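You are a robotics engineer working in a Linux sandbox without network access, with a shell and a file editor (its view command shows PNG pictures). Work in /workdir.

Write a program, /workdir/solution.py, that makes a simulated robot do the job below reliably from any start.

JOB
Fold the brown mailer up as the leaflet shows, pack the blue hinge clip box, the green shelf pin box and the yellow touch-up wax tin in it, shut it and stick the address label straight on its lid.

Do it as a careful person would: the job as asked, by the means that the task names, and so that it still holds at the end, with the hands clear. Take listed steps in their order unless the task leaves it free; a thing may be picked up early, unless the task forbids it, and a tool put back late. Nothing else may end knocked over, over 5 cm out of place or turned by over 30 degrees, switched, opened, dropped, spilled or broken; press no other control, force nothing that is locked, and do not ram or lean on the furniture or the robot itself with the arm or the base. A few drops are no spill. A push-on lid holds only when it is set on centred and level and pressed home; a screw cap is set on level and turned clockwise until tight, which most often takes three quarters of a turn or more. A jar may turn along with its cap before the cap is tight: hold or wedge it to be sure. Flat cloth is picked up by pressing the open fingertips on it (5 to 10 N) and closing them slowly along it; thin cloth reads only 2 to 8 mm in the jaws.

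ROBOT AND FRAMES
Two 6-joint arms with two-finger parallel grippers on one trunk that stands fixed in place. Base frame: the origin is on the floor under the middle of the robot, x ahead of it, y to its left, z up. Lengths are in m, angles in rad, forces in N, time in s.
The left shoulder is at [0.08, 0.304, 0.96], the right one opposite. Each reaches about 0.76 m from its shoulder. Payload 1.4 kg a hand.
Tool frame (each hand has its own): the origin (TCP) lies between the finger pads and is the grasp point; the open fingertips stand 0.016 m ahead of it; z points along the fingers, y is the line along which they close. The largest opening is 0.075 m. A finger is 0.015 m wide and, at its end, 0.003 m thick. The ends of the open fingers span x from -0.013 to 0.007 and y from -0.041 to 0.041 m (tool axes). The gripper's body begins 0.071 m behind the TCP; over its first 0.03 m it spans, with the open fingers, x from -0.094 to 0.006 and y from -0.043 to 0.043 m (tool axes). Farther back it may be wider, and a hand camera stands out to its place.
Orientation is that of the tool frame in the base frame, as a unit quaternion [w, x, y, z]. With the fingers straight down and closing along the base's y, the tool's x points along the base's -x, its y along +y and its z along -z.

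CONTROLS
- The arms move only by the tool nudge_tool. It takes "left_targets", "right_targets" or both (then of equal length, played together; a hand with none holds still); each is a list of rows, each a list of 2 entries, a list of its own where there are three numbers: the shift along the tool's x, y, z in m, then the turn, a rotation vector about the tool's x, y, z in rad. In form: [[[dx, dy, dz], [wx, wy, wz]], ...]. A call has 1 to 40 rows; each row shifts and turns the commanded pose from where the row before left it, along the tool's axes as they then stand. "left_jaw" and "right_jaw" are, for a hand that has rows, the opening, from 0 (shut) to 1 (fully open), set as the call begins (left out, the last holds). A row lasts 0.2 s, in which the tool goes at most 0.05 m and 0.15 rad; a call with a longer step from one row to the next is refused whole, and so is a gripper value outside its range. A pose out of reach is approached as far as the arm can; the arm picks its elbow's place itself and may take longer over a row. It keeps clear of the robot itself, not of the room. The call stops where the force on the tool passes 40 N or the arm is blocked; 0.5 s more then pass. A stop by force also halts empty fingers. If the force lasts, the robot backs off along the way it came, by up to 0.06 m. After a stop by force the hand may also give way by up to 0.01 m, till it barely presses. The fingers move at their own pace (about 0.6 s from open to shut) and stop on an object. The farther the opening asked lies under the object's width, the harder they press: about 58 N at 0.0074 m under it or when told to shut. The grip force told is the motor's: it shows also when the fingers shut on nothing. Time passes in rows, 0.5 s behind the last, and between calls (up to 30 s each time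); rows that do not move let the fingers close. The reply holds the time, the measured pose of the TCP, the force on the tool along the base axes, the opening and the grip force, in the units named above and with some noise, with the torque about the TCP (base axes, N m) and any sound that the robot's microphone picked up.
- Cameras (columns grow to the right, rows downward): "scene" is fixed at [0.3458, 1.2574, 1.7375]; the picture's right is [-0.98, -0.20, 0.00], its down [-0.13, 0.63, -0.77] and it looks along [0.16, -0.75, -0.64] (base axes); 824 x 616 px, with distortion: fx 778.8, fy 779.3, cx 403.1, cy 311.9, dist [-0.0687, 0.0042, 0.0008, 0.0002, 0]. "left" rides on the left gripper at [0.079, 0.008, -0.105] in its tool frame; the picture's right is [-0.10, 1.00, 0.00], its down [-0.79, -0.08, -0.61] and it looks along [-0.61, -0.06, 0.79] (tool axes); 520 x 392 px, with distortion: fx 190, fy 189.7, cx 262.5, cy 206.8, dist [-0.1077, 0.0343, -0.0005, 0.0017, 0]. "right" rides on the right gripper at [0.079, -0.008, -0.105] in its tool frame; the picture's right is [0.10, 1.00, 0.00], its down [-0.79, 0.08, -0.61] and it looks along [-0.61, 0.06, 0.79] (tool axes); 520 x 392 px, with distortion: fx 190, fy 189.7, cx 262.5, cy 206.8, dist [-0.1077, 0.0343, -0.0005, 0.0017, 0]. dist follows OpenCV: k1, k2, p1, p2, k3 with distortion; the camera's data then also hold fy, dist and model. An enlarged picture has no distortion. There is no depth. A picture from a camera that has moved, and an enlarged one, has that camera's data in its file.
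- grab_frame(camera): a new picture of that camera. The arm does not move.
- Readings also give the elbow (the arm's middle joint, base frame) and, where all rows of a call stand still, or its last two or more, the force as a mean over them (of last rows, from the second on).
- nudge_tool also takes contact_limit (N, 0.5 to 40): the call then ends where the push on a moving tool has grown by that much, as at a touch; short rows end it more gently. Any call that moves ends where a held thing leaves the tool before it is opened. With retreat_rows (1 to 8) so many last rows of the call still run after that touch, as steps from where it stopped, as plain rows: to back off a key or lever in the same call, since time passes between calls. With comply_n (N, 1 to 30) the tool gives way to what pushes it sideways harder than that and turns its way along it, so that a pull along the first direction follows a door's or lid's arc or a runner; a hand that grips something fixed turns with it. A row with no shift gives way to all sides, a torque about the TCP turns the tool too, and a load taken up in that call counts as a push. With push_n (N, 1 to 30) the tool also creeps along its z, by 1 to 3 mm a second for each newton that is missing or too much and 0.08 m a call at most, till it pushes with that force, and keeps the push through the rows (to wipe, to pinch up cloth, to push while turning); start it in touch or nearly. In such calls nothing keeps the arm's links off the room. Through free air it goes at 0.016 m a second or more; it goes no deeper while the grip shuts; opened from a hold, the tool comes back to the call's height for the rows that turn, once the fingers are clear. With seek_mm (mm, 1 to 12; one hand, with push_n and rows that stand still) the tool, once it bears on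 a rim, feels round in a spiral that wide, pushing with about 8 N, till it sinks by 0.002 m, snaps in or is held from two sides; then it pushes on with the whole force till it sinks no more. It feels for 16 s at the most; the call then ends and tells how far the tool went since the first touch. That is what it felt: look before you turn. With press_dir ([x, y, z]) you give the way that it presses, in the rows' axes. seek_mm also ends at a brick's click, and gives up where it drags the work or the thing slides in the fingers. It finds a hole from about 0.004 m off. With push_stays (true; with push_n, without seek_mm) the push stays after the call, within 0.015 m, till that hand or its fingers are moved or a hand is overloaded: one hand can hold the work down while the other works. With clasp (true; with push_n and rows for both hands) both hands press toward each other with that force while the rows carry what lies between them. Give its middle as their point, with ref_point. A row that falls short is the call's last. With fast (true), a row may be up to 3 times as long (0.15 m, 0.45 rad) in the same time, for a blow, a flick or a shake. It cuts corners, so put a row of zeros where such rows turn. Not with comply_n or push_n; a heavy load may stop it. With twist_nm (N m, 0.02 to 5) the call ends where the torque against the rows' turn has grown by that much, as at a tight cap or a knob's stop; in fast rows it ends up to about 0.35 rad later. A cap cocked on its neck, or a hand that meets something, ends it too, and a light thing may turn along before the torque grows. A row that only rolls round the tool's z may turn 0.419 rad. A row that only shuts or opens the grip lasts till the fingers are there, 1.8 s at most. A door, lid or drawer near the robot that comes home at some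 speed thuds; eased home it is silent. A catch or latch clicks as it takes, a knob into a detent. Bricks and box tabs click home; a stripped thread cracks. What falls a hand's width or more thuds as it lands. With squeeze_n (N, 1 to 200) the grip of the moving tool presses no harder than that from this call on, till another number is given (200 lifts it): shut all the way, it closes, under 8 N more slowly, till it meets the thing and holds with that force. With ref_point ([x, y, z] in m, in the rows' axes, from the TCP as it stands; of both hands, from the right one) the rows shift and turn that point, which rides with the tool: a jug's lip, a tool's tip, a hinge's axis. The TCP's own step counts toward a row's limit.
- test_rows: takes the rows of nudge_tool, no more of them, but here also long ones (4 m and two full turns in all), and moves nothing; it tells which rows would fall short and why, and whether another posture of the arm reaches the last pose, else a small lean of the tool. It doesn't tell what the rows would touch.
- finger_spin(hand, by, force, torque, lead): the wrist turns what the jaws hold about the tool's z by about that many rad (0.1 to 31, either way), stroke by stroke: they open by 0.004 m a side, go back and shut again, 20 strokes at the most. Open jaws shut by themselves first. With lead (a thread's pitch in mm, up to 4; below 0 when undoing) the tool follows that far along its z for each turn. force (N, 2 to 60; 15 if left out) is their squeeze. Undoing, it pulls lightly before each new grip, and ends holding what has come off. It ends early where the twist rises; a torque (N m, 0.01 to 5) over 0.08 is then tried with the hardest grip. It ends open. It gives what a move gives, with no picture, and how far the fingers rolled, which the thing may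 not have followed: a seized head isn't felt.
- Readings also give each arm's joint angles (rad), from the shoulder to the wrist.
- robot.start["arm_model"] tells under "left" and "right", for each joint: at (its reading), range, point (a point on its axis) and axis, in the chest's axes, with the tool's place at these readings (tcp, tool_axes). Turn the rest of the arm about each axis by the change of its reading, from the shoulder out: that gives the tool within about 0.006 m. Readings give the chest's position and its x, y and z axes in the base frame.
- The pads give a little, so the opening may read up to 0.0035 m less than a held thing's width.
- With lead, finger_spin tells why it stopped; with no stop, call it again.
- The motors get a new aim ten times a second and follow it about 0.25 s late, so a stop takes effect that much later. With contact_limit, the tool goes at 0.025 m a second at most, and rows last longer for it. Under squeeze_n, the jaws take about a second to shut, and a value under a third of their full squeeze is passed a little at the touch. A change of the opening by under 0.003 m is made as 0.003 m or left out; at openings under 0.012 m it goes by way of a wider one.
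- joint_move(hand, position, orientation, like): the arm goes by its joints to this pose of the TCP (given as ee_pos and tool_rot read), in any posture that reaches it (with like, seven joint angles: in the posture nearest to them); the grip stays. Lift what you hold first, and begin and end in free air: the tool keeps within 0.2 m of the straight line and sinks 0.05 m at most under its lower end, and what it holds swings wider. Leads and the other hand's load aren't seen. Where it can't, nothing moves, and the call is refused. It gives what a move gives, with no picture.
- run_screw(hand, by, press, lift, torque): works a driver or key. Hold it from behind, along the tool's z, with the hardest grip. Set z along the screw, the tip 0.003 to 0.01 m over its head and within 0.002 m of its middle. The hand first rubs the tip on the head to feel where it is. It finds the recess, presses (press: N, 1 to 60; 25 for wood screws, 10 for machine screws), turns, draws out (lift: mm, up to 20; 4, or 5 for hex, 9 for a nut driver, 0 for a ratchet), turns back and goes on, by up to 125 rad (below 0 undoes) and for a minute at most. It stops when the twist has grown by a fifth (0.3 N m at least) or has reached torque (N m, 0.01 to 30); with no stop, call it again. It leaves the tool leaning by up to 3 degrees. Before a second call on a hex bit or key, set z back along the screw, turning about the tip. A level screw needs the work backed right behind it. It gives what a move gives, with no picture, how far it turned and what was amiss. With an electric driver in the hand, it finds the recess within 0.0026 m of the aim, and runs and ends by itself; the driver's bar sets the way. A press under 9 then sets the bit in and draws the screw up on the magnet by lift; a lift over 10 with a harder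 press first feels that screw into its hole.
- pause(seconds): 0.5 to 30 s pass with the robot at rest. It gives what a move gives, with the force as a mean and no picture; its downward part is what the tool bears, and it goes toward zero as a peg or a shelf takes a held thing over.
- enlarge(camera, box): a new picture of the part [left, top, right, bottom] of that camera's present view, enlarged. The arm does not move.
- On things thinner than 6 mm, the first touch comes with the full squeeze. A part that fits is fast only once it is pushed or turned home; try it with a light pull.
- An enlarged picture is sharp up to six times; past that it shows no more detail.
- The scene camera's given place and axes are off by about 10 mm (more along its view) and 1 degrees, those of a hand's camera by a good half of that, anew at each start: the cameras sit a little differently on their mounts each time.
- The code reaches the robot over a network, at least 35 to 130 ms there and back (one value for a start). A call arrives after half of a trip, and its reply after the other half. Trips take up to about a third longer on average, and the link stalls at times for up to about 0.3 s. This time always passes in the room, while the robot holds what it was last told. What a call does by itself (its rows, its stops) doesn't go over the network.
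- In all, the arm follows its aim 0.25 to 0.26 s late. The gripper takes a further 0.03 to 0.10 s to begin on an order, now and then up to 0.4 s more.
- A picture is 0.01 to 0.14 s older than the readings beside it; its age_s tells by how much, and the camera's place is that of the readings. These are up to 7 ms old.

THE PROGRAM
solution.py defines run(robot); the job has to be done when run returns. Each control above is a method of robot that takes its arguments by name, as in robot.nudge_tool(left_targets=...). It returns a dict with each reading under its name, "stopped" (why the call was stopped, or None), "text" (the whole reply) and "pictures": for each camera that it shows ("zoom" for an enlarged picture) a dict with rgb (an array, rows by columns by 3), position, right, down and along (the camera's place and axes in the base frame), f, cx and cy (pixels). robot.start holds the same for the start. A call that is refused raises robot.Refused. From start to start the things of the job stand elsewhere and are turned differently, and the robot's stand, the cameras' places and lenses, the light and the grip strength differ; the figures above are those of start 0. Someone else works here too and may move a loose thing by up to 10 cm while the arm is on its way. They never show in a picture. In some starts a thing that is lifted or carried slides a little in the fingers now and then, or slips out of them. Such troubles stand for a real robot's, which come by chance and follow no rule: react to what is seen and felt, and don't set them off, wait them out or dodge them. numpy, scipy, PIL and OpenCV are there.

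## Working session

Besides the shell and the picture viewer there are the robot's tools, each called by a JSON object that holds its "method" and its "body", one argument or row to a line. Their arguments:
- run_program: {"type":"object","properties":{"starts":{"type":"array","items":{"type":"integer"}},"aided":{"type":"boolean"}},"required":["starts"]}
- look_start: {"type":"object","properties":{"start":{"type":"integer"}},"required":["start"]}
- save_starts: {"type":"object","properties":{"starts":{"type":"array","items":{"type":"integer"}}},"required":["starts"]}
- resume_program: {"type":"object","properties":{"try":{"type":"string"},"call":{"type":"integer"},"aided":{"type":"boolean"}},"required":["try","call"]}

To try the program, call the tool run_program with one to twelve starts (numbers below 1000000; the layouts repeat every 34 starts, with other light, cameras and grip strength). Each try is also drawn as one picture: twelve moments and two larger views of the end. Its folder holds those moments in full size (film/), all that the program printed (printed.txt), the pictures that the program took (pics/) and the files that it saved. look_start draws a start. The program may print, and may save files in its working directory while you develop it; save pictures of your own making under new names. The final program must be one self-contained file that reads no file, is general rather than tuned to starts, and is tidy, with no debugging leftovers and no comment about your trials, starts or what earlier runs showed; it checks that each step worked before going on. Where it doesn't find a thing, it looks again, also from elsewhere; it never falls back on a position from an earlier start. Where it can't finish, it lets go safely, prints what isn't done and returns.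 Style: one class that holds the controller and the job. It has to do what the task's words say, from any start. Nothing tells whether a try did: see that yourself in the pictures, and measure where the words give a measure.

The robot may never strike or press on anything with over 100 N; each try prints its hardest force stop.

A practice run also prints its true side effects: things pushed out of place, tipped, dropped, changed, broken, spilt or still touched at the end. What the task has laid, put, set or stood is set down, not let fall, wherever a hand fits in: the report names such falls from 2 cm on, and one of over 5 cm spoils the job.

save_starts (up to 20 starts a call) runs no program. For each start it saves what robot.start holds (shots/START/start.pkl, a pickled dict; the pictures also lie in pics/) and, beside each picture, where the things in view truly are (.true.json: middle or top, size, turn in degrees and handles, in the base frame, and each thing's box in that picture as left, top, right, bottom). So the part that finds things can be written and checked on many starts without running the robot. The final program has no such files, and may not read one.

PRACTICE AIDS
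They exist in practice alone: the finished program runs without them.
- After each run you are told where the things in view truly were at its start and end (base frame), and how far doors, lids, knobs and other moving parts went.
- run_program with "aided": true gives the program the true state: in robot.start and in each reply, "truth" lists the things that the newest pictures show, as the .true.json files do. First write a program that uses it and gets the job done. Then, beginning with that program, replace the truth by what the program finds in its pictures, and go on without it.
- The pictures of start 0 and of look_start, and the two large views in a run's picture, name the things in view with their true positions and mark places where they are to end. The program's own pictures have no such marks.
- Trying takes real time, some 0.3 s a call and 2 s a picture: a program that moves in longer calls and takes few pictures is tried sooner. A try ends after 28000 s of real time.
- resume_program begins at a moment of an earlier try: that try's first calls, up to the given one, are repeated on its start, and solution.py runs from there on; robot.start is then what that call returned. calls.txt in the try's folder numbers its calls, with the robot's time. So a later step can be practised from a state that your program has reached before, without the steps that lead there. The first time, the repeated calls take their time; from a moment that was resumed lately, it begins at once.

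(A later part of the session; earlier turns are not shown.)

```bash
cd /workdir && cat src/d_control.py
```

```text
# Where the right hand holds the base down while a wall is folded: out, y and the fingers' attitude.
WALL_HOLDS = {'back wall': (-0.01, -0.03, (80, 46, 80)), 'front wall': (0.045, 0.023, (35, 26, 90))}
EAR_HOLD, SIDE_HOLD, LABEL_HOLD = (0.045, -0.006, (55, 14, 95)), (0.015, -0.01, (60, 29, 0)), (-20, 45, 90)
# The wall's angle, the ear's angle and the fingers' slant while a wall is turned up; last, where it is let go.
WALL_STAGES = {'back wall': ((0, 42, 0), (45, 36, 10), (72, 18, 30), (92, 0, 37), (98, -18, 45), (66, 2, 37)),
               'front wall': ((0, 42, -10), (35, 38, 20), (60, 24, 42), (88, 2, 52), (100, -11, 50), (68, 0, 55))}

# The pushing finger's attitude (toward, tilt, roll) by the angle of the flap that it pushes.
FRONT_PUSH = ((20, 65, 25, 90), (60, 60, 32, 90), (90, 58, 42, 85), (105, 55, 45, 55), (120, 52, 45, 15),
              (135, 50, 45, -10), (150, 45, 44, -20))
# The angles of a side's outer wall, top and inner wall that it may be left at.
ROLLED_SIDE = ((90, 80, 100), (58, 40, 65), (57, 54, 48))
RAISED_SIDE = ((50, 3, 9), (0, 4, 16))
# The lid's and the tuck flap's angles after a try to shut it.
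OPEN_LID = ((18, 72), (2, 60), (36, 72), (54, 72))
# How the label may be taken: the camera's side, the fingers' skew and their tilt.
LABEL_GRIPS = ((1, 0, 50), (-1, 0, 50), (1, 20, 50), (-1, -20, 50), (1, 20, 42), (-1, -20, 42), (1, 32, 42), (1, 20, 35))
ASIDE_TILTS = (25, 35, 12, 45, 0)
LABEL_LOOKOUTS = ((0.42, -0.27), (0.55, -0.3), (0.36, -0.15), (0.36, -0.4))
ITEM_LOOKOUTS = ((0.48, 0.4), (0.4, 0.55), (0.58, 0.3), (0.36, 0.25), (0.42, 0.05))


def scheduled(table, at):
    first, *others = np.transpose(table)
    return [np.interp(at, first, column) for column in others]


class Unfinished(Exception):
    """A step could not be done."""


def tries(count, done, failure):
    """Counts the tries at a step till it is done."""
    for attempt in range(count):
        if done():
            return
        yield attempt
    if not done():
        raise Unfinished(failure)


class MailerJob:
    """The two arms' controller and the job that it does."""

    def __init__(self, robot):
        self.robot, self.reading = robot, robot.start
        self.arms = {}
        for hand in HANDS:
            model = arm_model(robot.start['arm_model'][hand], np.array(robot.start['chest position']))
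            self.arms[hand] = SimpleNamespace(model=model, offset=np.zeros(6), mount=np.eye(4), jaw=1.0, holding=False)
            self.adopt(hand)
        self.scene_error = np.eye(4)
        self.box, self.angles = None, dict.fromkeys(NAMES[1:], 0.0)
        self.sightings, self.survey, self.clicks = [], [], 0
        self.trouble, self.carrying = None, False
        self.places, self.label, self.leaflet, self.wood = {}, None, None, None
        self.plan, self.station = None, None

    # ------------------------------------------------------------ moving

    def call(self, control, **arguments):
        reply = getattr(self.robot, control)(**arguments)
        if 'left_ee_pos' in reply:
            self.reading = reply
        self.clicks += sum(line.count('click') for line in reply['text'].splitlines() if line.startswith('heard'))
        return reply

    def read_joints(self, hand):
        return np.array(self.reading[f'{hand}_joint angles'])[JOINTS]

    def read_pose(self, hand):
        w, x, y, z = self.reading[f'{hand}_tool_rot']
        return pose(Rotation.from_quat([x, y, z, w]).as_matrix(), self.reading[f'{hand}_ee_pos'])

    def correction(self, hand, q, offset):
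        """What turns a pose reckoned from the motors into the true one."""
        model = self.arms[hand].model
        return forward(model, q + offset)[0] @ inverse(forward(model, q)[0])

    def torques(self, hand):
        """The joints' outside load, from how far they stand off their command."""
        arm, q = self.arms[hand], self.read_joints(hand)
        return STIFFNESS * (solve_joints(arm.model, arm.sent, q)[0] - q - arm.lag)

    def true_pose(self, hand):
        offset = self.arms[hand].offset - FLEX * self.torques(hand)
        return self.correction(hand, self.read_joints(hand), offset) @ self.read_pose(hand)

    def felt(self, hand):
        """The force with which the fingertip pushes."""
        M, J, _ = forward(self.arms[hand].model, self.read_joints(hand))
        J = J[:3] + np.cross(J[3:].T, M[:3, :3] @ TIP).T
        trust = 1 / (STIFFNESS * FRICTION_LAG)
        return np.linalg.lstsq(J.T * trust[:, None], trust * self.torques(hand), rcond=None)[0]

    def adopt(self, hand):
        """Takes the hand's present pose as its aim, as the robot does after a stop."""
        arm = self.arms[hand]
        arm.sent, arm.lag, arm.force, arm.adrift = self.read_pose(hand), np.zeros(6), np.zeros(6), True
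        arm.aim, arm.q = self.true_pose(hand), self.read_joints(hand) + arm.offset

    def command_for(self, hand, aim, force):
        """The pose to ask for so that the soft, sticky joints bring the fingertip to the aim and push with the force.

        The force has six entries: its last three are a torque about the fingertip.
        """
        arm = self.arms[hand]
        q, _ = solve_joints(arm.model, aim, arm.q)
        arm.lag = np.clip(arm.lag + 4 * (q - arm.q), -FRICTION_LAG, FRICTION_LAG)
        arm.q, arm.aim, arm.force = q, aim, force
        torque = forward(arm.model, q)[1].T @ np.r_[force[:3], force[3:] + np.cross(aim[:3, :3] @ TIP, force[:3])]
        asked = q - arm.offset + torque * (1 / STIFFNESS + FLEX) + arm.lag
        return forward(arm.model, np.clip(asked, arm.model.limits[:, 0] + 0.01, arm.model.limits[:, 1] - 0.01))[0]

    def go(self, paths, speed=0.22, jaws=None, still=0, **options):
        """Plays a path of poses, or of poses with forces, for each hand named. Tells whether it ran to its end."""
        jaws, steps = jaws or {}, {}
        for hand in {**paths, **jaws}:
            arm, path = self.arms[hand], paths.get(hand, [])
            path = [(w, []) if isinstance(w, np.ndarray) else w for w in [(arm.aim, arm.force), *path]]
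            steps[hand] = [(M, np.pad(force, (0, 6 - len(force)))) for M, force in path]
        legs = max(2, *map(len, steps.values()))
        steps = {hand: s + s[-1:] * (legs - len(s)) for hand, s in steps.items()}
        commands = []
        for i in range(legs - 1):
            need = max(max(far / speed, turn / 0.68, np.linalg.norm(s[i + 1][1] - s[i][1]) / 20)
                       for s in steps.values() for far, turn in [gap(s[i][0], s[i + 1][0])])
            count = max(1, int(np.ceil(need / 0.2 - 1e-6)))
            commands += [{hand: self.command_for(hand, between(s[i][0], s[i + 1][0], u), (1 - u) * s[i][1] + u * s[i + 1][1])
                          for hand, s in steps.items()} for u in np.arange(1, count + 1) / count]
        return self.send(commands + commands[-1:] * still, jaws, options)

    def in_rows(self, commands):
        """The commands with more put in between wherever a step is too long for one row."""
        rows, last = [], {hand: self.arms[hand].sent for hand in commands[0]}
        for wanted in commands:
            parts = max(int(max((far + 0.016 * turn) / 0.049, turn / 0.148)) + 1
                        for hand in wanted for far, turn in [gap(last[hand], wanted[hand])])
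            rows += [{hand: between(last[hand], M, (k + 1) / parts) for hand, M in wanted.items()} for k in range(parts)]
            last = wanted
        return rows

    def send(self, commands, jaws, options):
        """Plays the commands. Where card coming off the fingers or a resting hand stops a call, the rest is played on."""
        for hand, jaw in jaws.items():
            self.arms[hand].jaw = float(np.clip(jaw, 0, 1))
        orders, slips = {f'{hand}_jaw': self.arms[hand].jaw for hand in jaws}, 0
        while commands:
            commands, arguments = self.in_rows(commands), {**options, **orders}
            for hand in commands[0]:
                poses = [self.arms[hand].sent] + [row[hand] for row in commands[:40]]
                shifts = [inverse(a) @ b for a, b in zip(poses, poses[1:])]
                arguments[f'{hand}_targets'] = [[d[:3, 3].tolist(), rlog(d[:3, :3]).tolist()] for d in shifts]
                self.arms[hand].sent = poses[-1]
            reply, orders = self.call('nudge_tool', **arguments), {}
            self.trouble = reply['stopped'] or ('out of reach' if 'hand out of reach' in reply['text'] else None)
            if not self.trouble:
                commands = commands[40:]
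                continue
            reset = [hand for hand in HANDS if reply['stopped'] or f'{hand} hand out of reach' in reply['text']]
            resting = {hand: self.arms[hand].sent for hand in reset if hand not in commands[0]}
            for hand in reset:
                self.arms[hand].sent, self.arms[hand].adrift = self.read_pose(hand), True
            row = re.search(r'stopped in row (\d+) \((\w+) hand', reply['text'])
            if slips < 4 and (('left the tool' in self.trouble and not self.carrying) or (row and row[2] in resting)):
                slips += 1
                commands = [{**resting, **c} for c in commands[min(int(row[1]) if row else 1, len(commands)) - 1:]]
                continue
            for hand in commands[0]:
                sent = self.arms[hand].sent
                self.adopt(hand)
                self.arms[hand].sent = sent
            if resting:
                trouble = self.trouble
                self.send([resting], {}, {})
                self.trouble = trouble
            return False
        return True

    def anchor(self, hand):
        """In free air: gives the robot an absolute aim again after a stop has left it in doubt."""
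        arm = self.arms[hand]
        if arm.adrift:
            x, y, z, w = Rotation.from_matrix(arm.sent[:3, :3]).as_quat().tolist()
            with suppress(self.robot.Refused):
                self.call('joint_move', hand=hand, position=arm.sent[:3, 3].tolist(), orientation=[w, x, y, z])
                arm.adrift = False

    def wait(self, seconds):
        self.call('pause', seconds=float(seconds))

    def within_reach(self, hand, aim):
        """The aim, leant away from the shoulder about its fingertip as far as the arm's length asks for."""
        model, tip = self.arms[hand].model, apply(aim, TIP)
        across = np.cross(unit((tip - model.points[0]) * [1, 1, 0]), UP)
        q = model.at
        for _ in range(12):
            q, error = solve_joints(model, aim, np.where(np.arange(6) == 2, np.maximum(q, 0.7), q), 0.05)
            lack = 0.52 * (np.cos(q[2] / 2) - np.cos(STRAIGHTEST / 2)) + error
            if lack < 0.001:
                break
            aim = tip_at(tip, rexp(across * min(lack / 0.25, 0.15)) @ aim[:3, :3])
        return aim

    def settle(self, hands, most=10, rounds=3, close=0.002, along=(1, 1, 1)):
        """Takes up the load that keeps the fingertips off their aims. Tells how far off they still are."""
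        counted = self.box[:3, :3] * along @ self.box[:3, :3].T
        for left in range(rounds, -1, -1):
            off = {hand: counted @ (apply(self.arms[hand].aim, TIP) - apply(self.true_pose(hand), TIP)) for hand in hands}
            worst = max(map(np.linalg.norm, off.values()))
            if worst < close or not left:
                return worst
            paths = {}
            for hand in hands:
                arm = self.arms[hand]
                M, J, _ = forward(arm.model, arm.q)
                J = J[:3] + np.cross(J[3:].T, M[:3, :3] @ TIP).T
                more = np.pad(counted @ np.linalg.solve(J * (1 / STIFFNESS + FLEX) @ J.T, off[hand]), (0, 3))
                paths[hand] = [(arm.aim, np.clip(arm.force + more, np.minimum(arm.force, -most), np.maximum(arm.force, most)))]
            self.go(paths, still=1)

    # ------------------------------------------------------------ seeing

    def view_of(self, camera, picture):
        view = make_view(picture)
        view.camera = camera
        if camera in HANDS:
            view.q, view.sag = self.read_joints(camera), FLEX * self.torques(camera) * self.arms[camera].force.any()
        return self.corrected(view)

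    def corrected(self, view):
        if view.camera in HANDS:
            arm = self.arms[view.camera]
            view.pose = view.prior = self.correction(view.camera, view.q, arm.offset - view.sag) @ view.told @ arm.mount
        else:
            view.pose = view.prior = self.scene_error @ view.told
        return view

    def look(self, camera):
        return self.view_of(camera, self.call('grab_frame', camera=camera)['pictures'][camera])

    def measure(self, views, box, spans, guesses):
        """Takes up the box's pose and fold angles from the views, if one of the guesses fits them."""
        fit = max((measure_mailer(views, box, self.angles, spans or {}, guess) for guess in guesses), key=evidence)
        if fit.score > 0.45:
            self.box, self.angles = fit.box, fit.angles
        self.fit = fit
        return fit.score > 0.45

    def track(self, spans=None, cameras=HANDS, guesses=((),)):
        """Brings the box's pose and the angles of the creases named up to date from new pictures."""
        return self.measure([self.look(camera) for camera in cameras], self.box, spans, guesses)

    def watch(self, spans=None, cameras=HANDS, guesses=((),)):
        """Tracks the box; where it is not seen in its place, both hands look for it from above."""
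        if self.track(spans, cameras, guesses):
            return
        for out, height in ((0.2, 0.22), (0.16, 0.26), (0.26, 0.2)):
            self.park(*HANDS)
            self.go({hand: [self.overview(hand, out, -0.06, height, 20, 15, 30)] for hand in HANDS}, still=2)
            views = [self.look(hand) for hand in HANDS]
            if self.measure(views, search_mailer(views, self.box, {**self.angles, **dict(guesses[0])}), spans, guesses):
                self.park(*HANDS)
                self.track(spans, HANDS, guesses)
                return
        raise Unfinished('the mailer is not to be seen')

    def note_sighting(self, view, slack):
        """Measures where a hand's camera stands to the flat blank."""
        fit = fit_mailer([view], self.box, {}, box_slack=(1e-5, 1e-5), camera_slack=slack)
        if fit.score < 0.5:
            fit = locate_blank(view)
            view.prior = self.box @ inverse(fit.box) @ fit.poses[0]
            if gap(view.prior, view.told)[1] > 0.3:
                return
        else:
            view.prior = fit.poses[0]
        fit = fit_mailer([view], self.box, {}, box_slack=(1e-5, 1e-5), camera_slack=(0.05, 0.2), widths=(3, 2, 1.5, 1.5))
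        if fit.score > 0.48 and fit.count > 60:
            lever = apply(view.pose, [0, 0, 0.15]) - view.pose[:3, 3]
            swing = np.block([[np.eye(3), np.cross(np.eye(3), lever).T * -1], [np.zeros((3, 3)), np.eye(3)]])
            doubt = fit.covariance[3:, 3:] + swing @ np.diag(np.repeat([0.0007, 0.002], 3) ** 2) @ swing.T
            self.sightings.append(SimpleNamespace(hand=view.camera, q=view.q, told=view.told, box=self.box, pose=view.pose,
                                                  weight=np.linalg.inv(np.linalg.cholesky(doubt))))

    def solve_calibration(self):
        """Finds the joints' offsets, the cameras' mounting errors and the blank's pose that explain the sightings."""
        spread = np.r_[np.tile([0.01, 0.015, 0.02, 0.04, 0.04, 0.04, 0.006, 0.006, 0.008, 0.012, 0.012, 0.012], 2),
                       0.1, 0.1, 0.5]

        def unpack(x):
            hands = {hand: (p[:6], pose(rexp(p[9:]), p[6:9])) for hand, p in zip(HANDS, x[:24].reshape(2, 12))}
            return hands, pose(rexp(UP * x[26]) @ self.box[:3, :3], self.box[:3, 3] + [*x[24:26], 0])

        def misfits(x):
            hands, box = unpack(x)
            out = []
            for s in self.sightings:
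                offset, mount = hands[s.hand]
                camera = s.box @ inverse(box) @ self.correction(s.hand, s.q, offset) @ s.told @ mount
                out.append(s.weight @ np.r_[camera[:3, 3] - s.pose[:3, 3], rlog(camera[:3, :3] @ s.pose[:3, :3].T)])
            return np.array(out)

        x = np.zeros(27)
        while self.sightings:
            x = least_squares(lambda x: np.r_[misfits(x).ravel(), x / spread], x, x_scale=spread, loss='soft_l1',
                              f_scale=2, max_nfev=15, ftol=1e-4).x
            errors = np.linalg.norm(misfits(x), axis=1)
            if errors.max() < 7:
                break
            del self.sightings[errors.argmax()]
        hands, self.box = unpack(x)
        for hand, arm in self.arms.items():
            arm.q = arm.q - arm.offset + hands[hand][0]
            arm.offset, arm.mount = hands[hand]
            arm.aim = forward(arm.model, arm.q)[0]
        self.misfit = errors

    def find_blank(self, views):
        fits = [locate_blank(view) for view in views]
        support = [sum((g.score - 0.3) * g.count for g in fits if np.less(gap(f.box, g.box), (0.07, 0.2)).all())
                   + 0.1 * f.score * f.count for f in fits]
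        best = fits[int(np.argmax(support))]
        return best.box if best.score > 0.48 and best.count > 100 else None

    def survey_pose(self, hand, middle, toward, tilt, roll, x, out, height):
        s = -SIDE[hand]
        R = axes(lean(-s * toward, tilt), turn_z(s * roll) @ [-1, 0, 0])
        return tip_at([x, middle + s * out, BENCH + height], R)

    def calibrate(self):
        self.box = self.find_blank([self.view_of(c, p) for c, p in self.robot.start['pictures'].items()])
        x, middle = 0.41, np.clip(self.box[1, 3], -0.05, 0.1)
        for hand in HANDS:
            self.anchor(hand)
        stations = ((0, 10, 0, 0.03, 0.22, 0.22), (0, 0, -70, -0.03, 0.18, 0.15), (90, 35, -60, 0, 0.1, 0.12),
                    (90, 42, 0, 0.02, 0.08, 0.12), (0, 5, 25, 0.0, 0.12, 0.13), (20, 35, 0, 0.1, 0.11, 0.2),
                    (0, 10, -25, 0.03, 0.3, 0.2))
        for i, (toward, tilt, roll, dx, out, height) in enumerate(stations):
            self.go({hand: [self.survey_pose(hand, middle, toward, tilt, roll, x + dx, out, height)] for hand in HANDS},
                    still=2)
            for hand in HANDS:
                view = self.look(hand)
                self.survey.append(view)
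                self.note_sighting(view, (0.015, 0.06) if i < 2 else (0.008, 0.03))
            self.solve_calibration()
```

```bash
cd /workdir && cat src/e_fold.py
```

```text
    # ------------------------------------------------------------ sliding the mailer

    def drag(self, points, goal, level=CARD, tilt=0, press=9):
        """Presses a fingertip of each hand on the given point of the card and moves both till the box is at the goal."""
        def at(hand, box, z, force=(0, 0, 0)):
            R = box[:3, :3] @ axes(lean(90, tilt), [0, -1, 0]) if tilt else axes(-UP, [-1, 0, 0])
            return self.within_reach(hand, tip_at(apply(box, [*points[hand], level + z]), R)), np.array(force, float)
        self.go({h: [at(h, self.box, 0.1), at(h, self.box, 0.012)] for h in HANDS}, jaws={h: 0 for h in HANDS})
        stages, paths = [between(self.box, goal, u) for u in np.linspace(0, 1, 6)], {}
        for h in HANDS:
            pulls = [0.52 * press * unit(apply(b, [*points[h], 0]) - apply(a, [*points[h], 0]) + 1e-9)
                     for a, b in zip(stages, stages[1:])]
            paths[h] = [at(h, self.box, 0, force) for force in (0 * UP, -UP, -2 * UP, -press * UP, pulls[0] - press * UP)]
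            paths[h] += [at(h, box, 0, pull - UP * press) for box, pull in zip(stages[1:], pulls)]
        if self.go(paths, speed=0.07, still=1):
            self.settle(HANDS, 7, 2, 0.006, (1, 1, 0))
        tips, spots = (np.array([complex(*p[h][:2]) for h in HANDS])
                       for p in ({h: apply(self.true_pose(h), TIP) for h in HANDS}, points))
        turn = np.angle((tips[0] - tips[1]) / (spots[0] - spots[1]))
        middle = tips.mean() - np.exp(1j * turn) * spots.mean()
        self.box = on_bench(middle.real, middle.imag, np.degrees(turn))
        for h in HANDS: self.log('dragged', h)
        self.go({h: [at(h, self.box, z) for z in (0, 0.017, 0.127)] for h in HANDS}, still=1)

    def slide(self, goal):
        """Takes the front wall between the jaws and slides the box to the goal."""
        hand = 'left' if goal[1, 3] + self.box[1, 3] > 0 else 'right'

        def at(z):
            return self.spot(hand, 0.045, -WALL_Y - 0.003, z, 0, 12, 90)
        aside = 0.2 + max(0, SIDE[hand] * (goal[1, 3] - self.box[1, 3]))
        self.go({OTHER[hand]: [self.overview(OTHER[hand], aside, -0.03, 0.18, 20, 22, 30)]})
        self.pinch(hand, [at(0.12), at(0.08)], at(0.036))
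        start, path = self.box, []
        for u in np.linspace(0, 1, 5)[1:]:
            self.box = between(start, goal, u)
            path.append(at(0.036))
        self.follow(hand, path, speed=0.08, still=1)
        self.log('slid', hand)
        self.let_go(hand, [at(0.1)])

    def bring(self, goal):
        """Moves the mailer to the goal in the way that its state allows, turning it by an eighth of a turn at a time."""
        self.station = goal
        for attempt in range(16):
            far, turn = gap(self.box, goal)
            if max(far / 0.012, turn / 0.06) < max(1, attempt / 6):
                return
            stop = between(self.box, goal, 0.8 / max(turn, 0.8))
            if self.angles['back wall'] < 20:
                self.drag({hand: -0.1 * SIDE[hand] * between(self.box, stop, 0.5)[1, :2] for hand in HANDS}, stop)
            else:
                if self.angles['lid'] > 86:
                    self.drag({hand: (0.075 * SIDE[hand], 0) for hand in HANDS}, stop, LID_Z)
                elif self.angles['front wall'] < 78:
                    self.drag({hand: (0.125 * SIDE[hand], -0.028) for hand in HANDS}, stop, tilt=12)
                else:
                    self.slide(stop)
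                self.park(*HANDS)
            self.watch()
        raise Unfinished('the mailer does not slide to its place')

    def go_on_at(self, station):
        """Takes both hands clear, looks for the mailer and brings it to the station."""
        self.park(*HANDS)
        self.watch()
        self.bring(station)

    def keep_place(self):
        """Brings the mailer back if it has been pushed far off its station."""
        if np.greater(gap(self.box, self.station), (0.035, 0.17)).any():
            self.go_on_at(self.station)
            self.park(*HANDS)

    # ------------------------------------------------------------ folding

    def spot(self, hand, out, y, z, toward=0, tilt=0, roll=0, force=(0, 0, 0), box=None):
        """A fingertip's pose and force in the box frame, X counted toward the hand's own side.

        The fingers lean by tilt, inward at toward 0 and to the back at 90. Roll swings the camera outward.
        """
        flip, box = np.array([SIDE[hand], 1, 1]), self.box if box is None else box
        R = axes(lean(180 - toward, tilt) * flip, turn_z(roll) @ [0, -1, 0] * flip)
        return self.within_reach(hand, box @ tip_at(flip * [out, y, z], R)), box[:3, :3] @ (flip * force)

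    def overview(self, hand, *place):
        """A spot above the mailer, taken as if its front faced the robot."""
        return self.spot(hand, *place, box=on_bench(*self.box[:2, 3], np.clip(wrap(heading_of(self.box) + 90), -15, 20) - 90))

    def tip(self, hand):
        return apply(inverse(self.box) @ self.true_pose(hand), TIP) * [SIDE[hand], 1, 1]

    def lookout(self, hand):
        if self.angles['left outer wall'] > 80:
            return self.overview(hand, 0.21, -0.01, 0.18, 15, 20, 25)
        return self.overview(hand, 0.13, -0.03, 0.16, 20, 22, 30)

    def shifted(self, hand, place, out=0.0, y=0.0, z=0.0):
        M = place[0] if isinstance(place, tuple) else place
        return self.within_reach(hand, pose(p=self.box[:3, :3] @ [SIDE[hand] * out, y, z]) @ M)

    def backed(self, hand, by):
        return self.arms[hand].aim @ pose(p=[0, 0, -by])

    def pressing(self, hand, out, y, toward, tilt, roll, force=(0, 0, -16)):
        """The way down to the card and the press that holds it on the bench."""
        z = CARD + 0.004 * cos_sin(tilt)[1]
        return [self.spot(hand, out, y, z + 0.012, toward, tilt, roll), self.spot(hand, out, y, z, toward, tilt, roll),
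                self.spot(hand, out, y, z, toward, tilt, roll, force)]

    def unpress(self, hand):
        """Takes a pressing hand off the card; the jaws part a little, since the card may cling to their tips."""
        self.go({hand: [self.arms[hand].aim, self.backed(hand, 0.008)]}, speed=0.05)
        self.go({hand: [self.backed(hand, 0.003)]}, jaws={hand: 0.15}, still=1)

    def lift_rim(self, hand, crease, outward, width, angle, push, attitude, dwell=0, fade=0.6):
        """Presses the outer finger's pad against the rim of a flap that lies flat, and carries it up by friction."""
        crease, outward, half = np.array(crease), np.array(outward), self.arms[hand].jaw * OPENING / 2

        def at(r, z, inward=0.0, up=0.0):
            M, force = self.spot(hand, *(crease + r * outward), z, *attitude, force=(*(-inward * outward), up))
            return M @ pose(p=[0, half * np.sign(M[2, 1]), 0]), force

        def pad():
            M = inverse(self.box) @ self.true_pose(hand)
            p = apply(M, TIP - [0, half * np.sign(M[2, 1]), 0])
            return (p[:2] * [SIDE[hand], 1] - crease) @ outward, p[2]
        self.go({hand: [at(width + 0.009, 0.012)]}, speed=0.1)
        self.go({hand: [at(width + 0.007, 0, 0, -2.5)]}, speed=0.05)
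        z = np.clip(pad()[1], -0.003, 0.001)
        self.go({hand: [at(width, z, 3, -2.5), at(width, z, push + 1, -2)]}, speed=0.03)
        self.log(f'rim {np.multiply(pad(), 1e3).round(1)}', hand)
        if pad()[0] < width - 0.012:
            self.go({hand: [at(width + 0.009, 0.003)]}, speed=0.05)
            return
        radius = np.clip(pad()[0], width - 0.006, width + 0.006)
        self.go({hand: [at(radius * c, z + radius * s, push * (1 - fade * s), c - (1 - fade / 1.2) * push * s)
                        for c, s in map(cos_sin, np.linspace(0, angle, 7)[1:])]}, speed=0.05, still=dwell)
        self.log(f'lifted {np.multiply(pad(), 1e3).round(1)}', hand)
        c, s = cos_sin(angle)
        self.go({hand: [at(radius * c + 0.002, z + radius * s), at(width + 0.006, z + radius * s + 0.005)]}, speed=0.1)
        self.log('left', hand)

    def holds_at(self, hand, place):
        """Whether the hand presses the box down at this place already. If it holds it otherwise, it lets go."""
        arm = self.arms[hand]
        if arm.holding and (not arm.force.any() or np.greater(gap(arm.aim, place[0]), (0.012, 0.15)).any()):
            self.leave(hand)
        return arm.holding

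    def hold_down(self, hand, out, y, attitude):
        path = self.pressing(hand, out, y, *attitude)
        if not self.holds_at(hand, path[-1]):
            self.go({hand: [self.shifted(hand, path[0], z=0.06)]}, jaws={hand: 0})
            self.arms[hand].holding = True
            self.go({hand: path}, speed=0.1)

    def fold_wall(self, wall):
        """Stands the front or the back wall up: by its left ear at first, then by pushing it far over."""
        ear, pushes = f'left {wall.split()[0]} ear', 0
        for _ in tries(12, lambda: self.angles[wall] > 85.5 - 4 * max(pushes - 1, 0), f'the {wall} does not stand'):
            self.keep_place()
            if self.angles[wall] < 25 and self.angles[ear] < 11:
                self.lift_ear(wall)
            else:
                self.hold_down('right', *WALL_HOLDS[wall])
                if self.angles[wall] < 40 or self.angles[ear] > 6:
                    self.raise_wall(wall, ear)
                else:
                    (self.push_back_wall if wall == 'back wall' else self.push_front_wall)()
                    pushes += 1
            self.park('left')
            self.watch({wall: (0, 110), ear: (-10, 50)}, ['left'])

    def lift_ear(self, wall):
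        """Gives the wall's left ear a first bend, so that a finger can get under it."""
        hand, way = 'left', 1 if wall == 'back wall' else -1
        self.hold_down('right', -0.005, 0.02 * way, (-15, 25, 50) if way > 0 else (20, 25, 70))
        self.go({hand: [self.spot(hand, 0.16, 0.08 * way, 0.05, 0, 13, 0)]}, jaws={hand: 0.5})
        self.lift_rim(hand, (EAR_X, 0.08 * way), (1, 0), 0.0523, 48, 5, (0, 13, 0), 3)
        self.go({hand: [self.spot(hand, 0.17, 0.08 * way, 0.07, 0, 13, 0)]})

    def ear_grip(self, hand, wall, angle, ear, slant):
        """The pose in which the jaws pinch the wall's ear at these fold angles, slanting toward the wall's crease."""
        flip, way = np.array([SIDE[hand], 1, 1]), -1 if wall == 'front wall' else 1
        (c, s), (ce, se), (cs, ss) = cos_sin(angle), cos_sin(ear), cos_sin(slant)
        radial = np.array([0, way * c, s])
        outward = np.array([ce, -way * s * se, c * se])
        R = axes(-(cs * outward + ss * radial) * flip, way * (ss * outward - cs * radial) * flip)
        p = np.array([EAR_X, way * WALL_Y, CARD / 2]) + 0.031 * radial + 0.035 * outward
        return self.box @ tip_at(p * flip, R, np.array([-0.002, 0, 0.006]))

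    def pinches(self, hand):
        """Whether there is card between the shut jaws."""
        return self.reading[f'{hand}_gripper_width'] > 0.001

    def follow(self, hand, poses, **options):
        """Goes through the poses, taking the path up again where loose card has slipped in the jaws."""
        if not self.go({hand: poses}, **options):
            self.go({hand: poses[-1:]}, **options)

    def raise_wall(self, wall, ear):
        """Takes the ear between the jaws, turns the wall up by it and bends the ear back into the wall's plane."""
        hand, angle, (*stages, rest) = 'left', self.angles[wall], WALL_STAGES[wall]
        if angle > 25:
            stages = [(angle, self.angles[ear] + 5, rest[2] - 6)] + [s for s in stages if s[0] > 80]
        grip = self.ear_grip(hand, wall, *stages[0])
        before = grip @ pose(p=[0, 0, -0.033]) if angle > 25 else self.shifted(hand, grip, 0.048)
        self.go({hand: [self.shifted(hand, before, 0.012, 0, 0.04)]}, jaws={hand: 0.3})
        self.go({hand: [before]}, speed=0.1)
        self.go({hand: [grip]}, speed=0.06)
        self.go({}, jaws={hand: 0}, still=6, squeeze_n=20)
        for a, b in zip(stages, stages[1:]):
            self.follow(hand, [self.ear_grip(hand, wall, *u) for u in np.linspace(a, b, 5)[1:]])
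        self.wait(9)
        self.log('dwelt', hand)
        self.follow(hand, [self.ear_grip(hand, wall, *u) for u in np.linspace(stages[-1], rest, 4)[1:]])
        self.go({}, jaws={hand: 0.35}, still=2, squeeze_n=200)
        self.go({hand: [self.backed(hand, 0.04), self.shifted(hand, self.backed(hand, 0.04), z=0.04),
                        self.spot(hand, 0.18, -0.03, 0.14, 10, 25, 10)]})
        self.angles.update({wall: 52, ear: 0})

    def overbend(self, hand, at, start, angle, stiffness, dwell, firm=0):
        """Pushes a flap from its start far beyond where it is to rest, and keeps it there till the crease has set."""
        self.go({hand: [at(a, push=stiffness * min(a - start, 70)) for a in np.linspace(start, angle, 13)[1:]]}, speed=0.06)
        self.settle([hand], 110 * stiffness)
        self.log('settled', hand)
        if firm:
            (aim, way), force = at(angle, push=1), self.arms[hand].force[:3]
            self.go({hand: [(aim, force + way * (firm - force @ way))]}, still=1)
        self.wait(dwell)
        self.log('dwelt', hand)
        self.go({hand: [at(a, push=stiffness * p) for a, p in ((angle - 20, 35), (angle - 45, 7))]}, speed=0.08)

    def push_back_wall(self, angle=150):
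        hand, start = 'left', self.angles['back wall']

        def at(a, off=0.0, out=None, push=0.0):
            (c, s), u = cos_sin(a), np.clip((a - 70) / 70, 0, 1)
            y, z = WALL_Y + 0.048 * c + (off + 0.007) * s, CARD / 2 + 0.048 * s - (off + 0.007) * c
            return self.spot(hand, out or 0.082 - 0.012 * u, y, z, -8, 63 - 23 * u, 0, (0, -push * s, push * c))
        first = at(start, 0.012, 0.17)
        self.go({hand: [self.shifted(hand, first, z=z) for z in (0.06, 0)]}, jaws={hand: 0})
        self.go({hand: [at(start, 0.012)]}, speed=0.07)
        self.overbend(hand, at, start, angle, 0.075, 15, 15)
        last = at(88, 0.015, 0.17)
        self.go({hand: [at(88, 0.015), last, self.shifted(hand, last, z=0.07)]})
        self.angles['back wall'] = 85

    def push_front_wall(self, angle=152):
        hand, start = 'left', self.angles['front wall']

        def at(a, off=0.0, push=0.0):
            c, s = cos_sin(a)
            y = WALL_Y + max(0.046 * c + 0.007 * s, 0.0585 * c + 0.003) if a < 90 else WALL_Y + 0.046 * c + 0.007 * s
            return self.spot(hand, 0.05, -y - off, max(CARD / 2 + 0.046 * s - 0.007 * c, 0.004),
                             *scheduled(FRONT_PUSH, a), (0, push * max(s, c), push * c))
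        first = at(start, 0.012)
        self.go({hand: [self.shifted(hand, first, z=0.05)]}, jaws={hand: 0})
        self.go({hand: [first]}, speed=0.1)
        self.log('behind', hand)
        self.overbend(hand, at, start, angle, 0.07, 15, 15)
        last = at(88, 0.015)
        self.go({hand: [last, self.shifted(hand, last, 0.03, 0, 0.06)]})
        self.angles['front wall'] = 85

    def squeeze_ear(self, hand, end, attempt):
        """Slides the parted jaws in astride the wall, sweeping its ear along, and squeezes the ear flat to the wall."""
        name, way, opening, inside = f'{hand} {end} ear', 1 if end == 'back' else -1, 0.042, 0.008
        wall = WALL_Y + 0.026 / np.tan(np.radians(self.angles[f'{end} wall']))

        def at(past, across, push=0.0):
            return self.spot(hand, EAR_X - past, way * (wall - across), 0.026, 0, *((44, -87) if way > 0 else (38, -82)),
                             (-push, 0, 0))
        first = -0.028 - 0.004 * attempt - opening / 2 if self.angles[name] < 40 else 0
        self.go({hand: [self.shifted(hand, at(-0.06, first), z=z) for z in (0.06, 0.009)]}, jaws={hand: opening / OPENING})
        self.go({hand: [at(*u) for u in ((-0.039, first), (-0.036, 0), (-0.025, inside - 0.002, 1), (0, inside - 0.002, 2.5),
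                                         (0.015, inside, 3))]}, speed=0.06, still=1)
        self.settle([hand], 6, close=0.003)
        self.log('deep', hand)
        if self.tip(hand)[0] < EAR_X - 0.009:
            self.go({hand: [at(0.015, 0.004, 1.5)]}, speed=0.02, jaws={hand: 0}, still=6 + 8 * attempt, squeeze_n=15)
        self.log(f'shut {self.reading[hand + "_gripper_width"]}', hand)
        out = [at(past, inside) for past in (0.005, -0.035, -0.055)]
        self.go({hand: out[:2] + [self.shifted(hand, out[2], z=z) for z in (0.034, 0.07)]}, speed=0.1,
                jaws={hand: opening / OPENING}, squeeze_n=200)
        self.angles[name] = 86

    def fold_ears(self, hand):
        for end in ('back', 'front'):
            name = f'{hand} {end} ear'
            for attempt in tries(5, lambda: self.angles[name] > 77, f'the {name} does not stay in'):
                self.keep_place()
                self.hold_down(OTHER[hand], *EAR_HOLD)
                self.squeeze_ear(hand, end, attempt)
                self.park(hand)
                self.watch({name: (-20, 120), f'{end} wall': (50, 100)}, [hand])
        self.park(*HANDS)

    def astride(self, hand, out, z, tilt, slant, force=(0, 0, 0), y=-0.008, half=0.0):
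        """A pose whose jaws close across the side wall. The point given lies half outside of their middle."""
        (c, s), (cs, ss) = cos_sin(tilt), cos_sin(slant)
        toward, total = np.degrees(np.arctan2(ss, s * cs)), np.degrees(np.arccos(c * cs))
        return self.spot(hand, out - half * c, y, z + half * s, toward, total, 0, force)

    def lift_side(self, hand):
        self.go({hand: [self.spot(hand, 0.215, 0, 0.1, 0, 13, 0)]}, jaws={hand: 0.5})
        self.lift_rim(hand, ((TOP_X + INNER_X) / 2, 0), (1, 0), 0.06, 62, 7.5, (0, 13, 0), 6, 0.2)
        self.go({hand: [self.spot(hand, 0.225, 0, 0.1, 0, 13, 0)]})

    def raise_side(self, hand, jaw):
        """Takes the inner wall between the jaws and draws the side up by it, so that the outer wall's crease sets."""
        def at(outer, inner, off=0.0, up=0.0, push=0.0, half=0.0):
            (c, s), (ci, si) = cos_sin(outer), cos_sin(inner)
            return self.astride(hand, OUTER_X + 0.0626 * c + 0.035 * ci + off, CARD / 2 + 0.0626 * s + 0.035 * si + up,
                                90 - inner, 15, (-push * s, 0, 0), -0.02, half)
        wide = jaw * OPENING / 2 - 0.015
        first = (6 + 450 * wide, 44 + 180 * wide)
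        self.go({hand: [at(0, 42, 0.062, 0.07, half=wide)]}, jaws={hand: jaw})
        self.go({hand: [at(*u, half=wide) for u in ((0, 42, 0.06, -0.004), (0, 42, 0.02, -0.004), (4, 42, 0, -0.003))]}, speed=0.07)
        self.log('around', hand)
        self.go({hand: [at(*first)]}, jaws={hand: 0}, still=7, squeeze_n=20)
        self.log(f'shut {self.reading[hand + "_gripper_width"]}', hand)
        if self.pinches(hand):
            self.follow(hand, [at(*u, push=2.2) for u in np.linspace(first, (88, 92), 7)[1:]], speed=0.1)
            self.wait(8)
            self.log(f'dwelt {self.reading[hand + "_gripper_width"]}', hand)
            self.follow(hand, [at(*u) for u in np.linspace((88, 92), (56, 66), 4)[1:]], speed=0.1)
        self.go({}, jaws={hand: 0.35}, still=2, squeeze_n=200)
        self.go({hand: [self.backed(hand, 0.05), self.shifted(hand, self.backed(hand, 0.05), z=0.03)]})

    def roll_side(self, hand):
        """One finger backs the outer wall while the other rolls the inner wall over; then the palm presses its tabs home."""
        opening, face, foot = 0.048, OUTER_X + CARD / 2, 0.09

        def at(out, z, tilt, slant, force=(0, 0, 0), half=opening / 2):
            return self.astride(hand, out, z, tilt, slant, force, np.interp(slant, (25, 50), (-0.008, 0.026)), half)

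        def palm(z, rub, push):
            M, force = at(foot, z, 0, 50, (7, 0, -rub), -0.009)
            return M, np.r_[force - UP * push, np.cross(M[:3, :3] @ (PALM_EDGE - TIP), -UP * push)]
        self.go({hand: [at(0.235, 0.15, 45, 10), at(0.235, 0.03, 45, 10)]}, jaws={hand: opening / OPENING})
        self.go({hand: [at(0.19, 0.03, 45, 20, (-1, 0, 0)), at(0.135, 0.042, 45, 36, (-2, 0, 0))]}, speed=0.07)
        self.log('over', hand)
        self.follow(hand, [at(face, 0.04, 45, 42, (-3, 0, -1))], speed=0.05, still=1)
        self.follow(hand, [at(face, *u, (-2.5, 0, -1.5)) for u in ((0.038, 30, 46), (0.036, 15, 49), (0.036, 0, 50))],
                    speed=0.04, still=1)
        self.log('rolled', hand)
        self.follow(hand, [at(face, 0.03, 0, 50, (0, 0, -1), 0.005)], speed=0.02, jaws={hand: 0}, still=7, squeeze_n=35)
        self.log(f'shut {self.reading[hand + "_gripper_width"]} {self.reading[hand + "_grasp_force"]}', hand)
        self.go({hand: [at(face, 0.03, 0, 50, (6, 0, -1), 0.005)]})
        self.follow(hand, [palm(0.03, 1, 0)], speed=0.02, jaws={hand: 0.24}, still=1, squeeze_n=200)
        self.follow(hand, [palm(0.015, 4, 2)], speed=0.02, still=1)
        self.log('rubbed', hand)
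        for push in (8, 14, 19, 22):
            if self.clicks >= 2 or not self.go({hand: [palm(0.013, 3, push)]}, speed=0.02, still=2):
                break
            self.log(f'palm {push}', hand)
        self.follow(hand, [palm(0.015, 0, 0), at(face, 0.024, 0, 50, half=0.005)], speed=0.04)
        self.go({}, jaws={hand: 0.4}, still=2)
        self.go({hand: [at(face, 0.08, 0, 45, half=0.005)]}, speed=0.12)

    def seat_tabs(self, hand):
        """Presses on the rolled wall's top, harder and harder, till both of its tabs have clicked home."""
        def at(z, push=0):
            return self.spot(hand, 0.094, -0.012, z, 65, 11, 85, (0, 0, -push))
        self.go({hand: [at(0.12), at(0.08)]}, jaws={hand: 0.3}, still=1)
        self.settle([hand], 3, 1)
        for push in (3, 12, 19, 25, 31):
            if self.clicks >= 2 or self.tip(hand)[2] < 0.052 or not self.go({hand: [at(0.063, push)]}, speed=0.03, still=2):
                break
            self.log(f'seat {push}', hand)
        self.go({hand: [at(0.063), at(0.09)]})

    def fold_side(self, hand):
        """Lifts, raises, rolls and seats the side wall, each as its state asks for, till both tabs have clicked."""
        names = [f'{hand} {part}' for part in ('outer wall', 'wall top', 'inner wall')]
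        self.clicks = 0
        for attempt in range(12):
            self.keep_place()
            if self.angles[names[0]] > 78:
                self.park(*HANDS)
                self.watch()
                self.seat_tabs(hand)
                states = ROLLED_SIDE
            else:
                self.hold_down(OTHER[hand], *SIDE_HOLD)
                if self.angles[names[0]] > 33:
                    self.roll_side(hand)
                    states = ROLLED_SIDE + RAISED_SIDE
                else:
                    self.lift_side(hand)
                    self.raise_side(hand, 1 if attempt in (2, 4, 5) else 0.7)
                    states = RAISED_SIDE
            self.park(hand)
            self.watch(None, [hand], [dict(zip(names, state)) for state in states])
            if self.clicks >= 2 and self.angles[names[0]] > 78:
                self.angles.update({**dict(zip(names, (90, 85, 95))), 'front wall': 89, 'back wall': 89,
                                    f'{hand} front ear': 90, f'{hand} back ear': 90})
                return self.park(*HANDS)
        raise Unfinished(f'the {hand} side wall is not locked')

    def leave(self, hand):
        """Takes a hand that holds the box down off it."""
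        if self.pinches(hand) or self.tip(hand)[2] > 0.02:
            self.let_go(hand, [])
        else:
            self.unpress(hand)
        self.arms[hand].holding = False
        self.go({hand: [self.backed(hand, 0.07), self.lookout(hand)]}, still=1)

    def park(self, *hands):
        """Takes the hands to where their cameras overlook the box."""
        for hand in hands:
            if self.arms[hand].holding:
                self.leave(hand)
        self.go({hand: [self.lookout(hand)] for hand in hands}, still=1)
        for hand in hands:
            self.anchor(hand)
```

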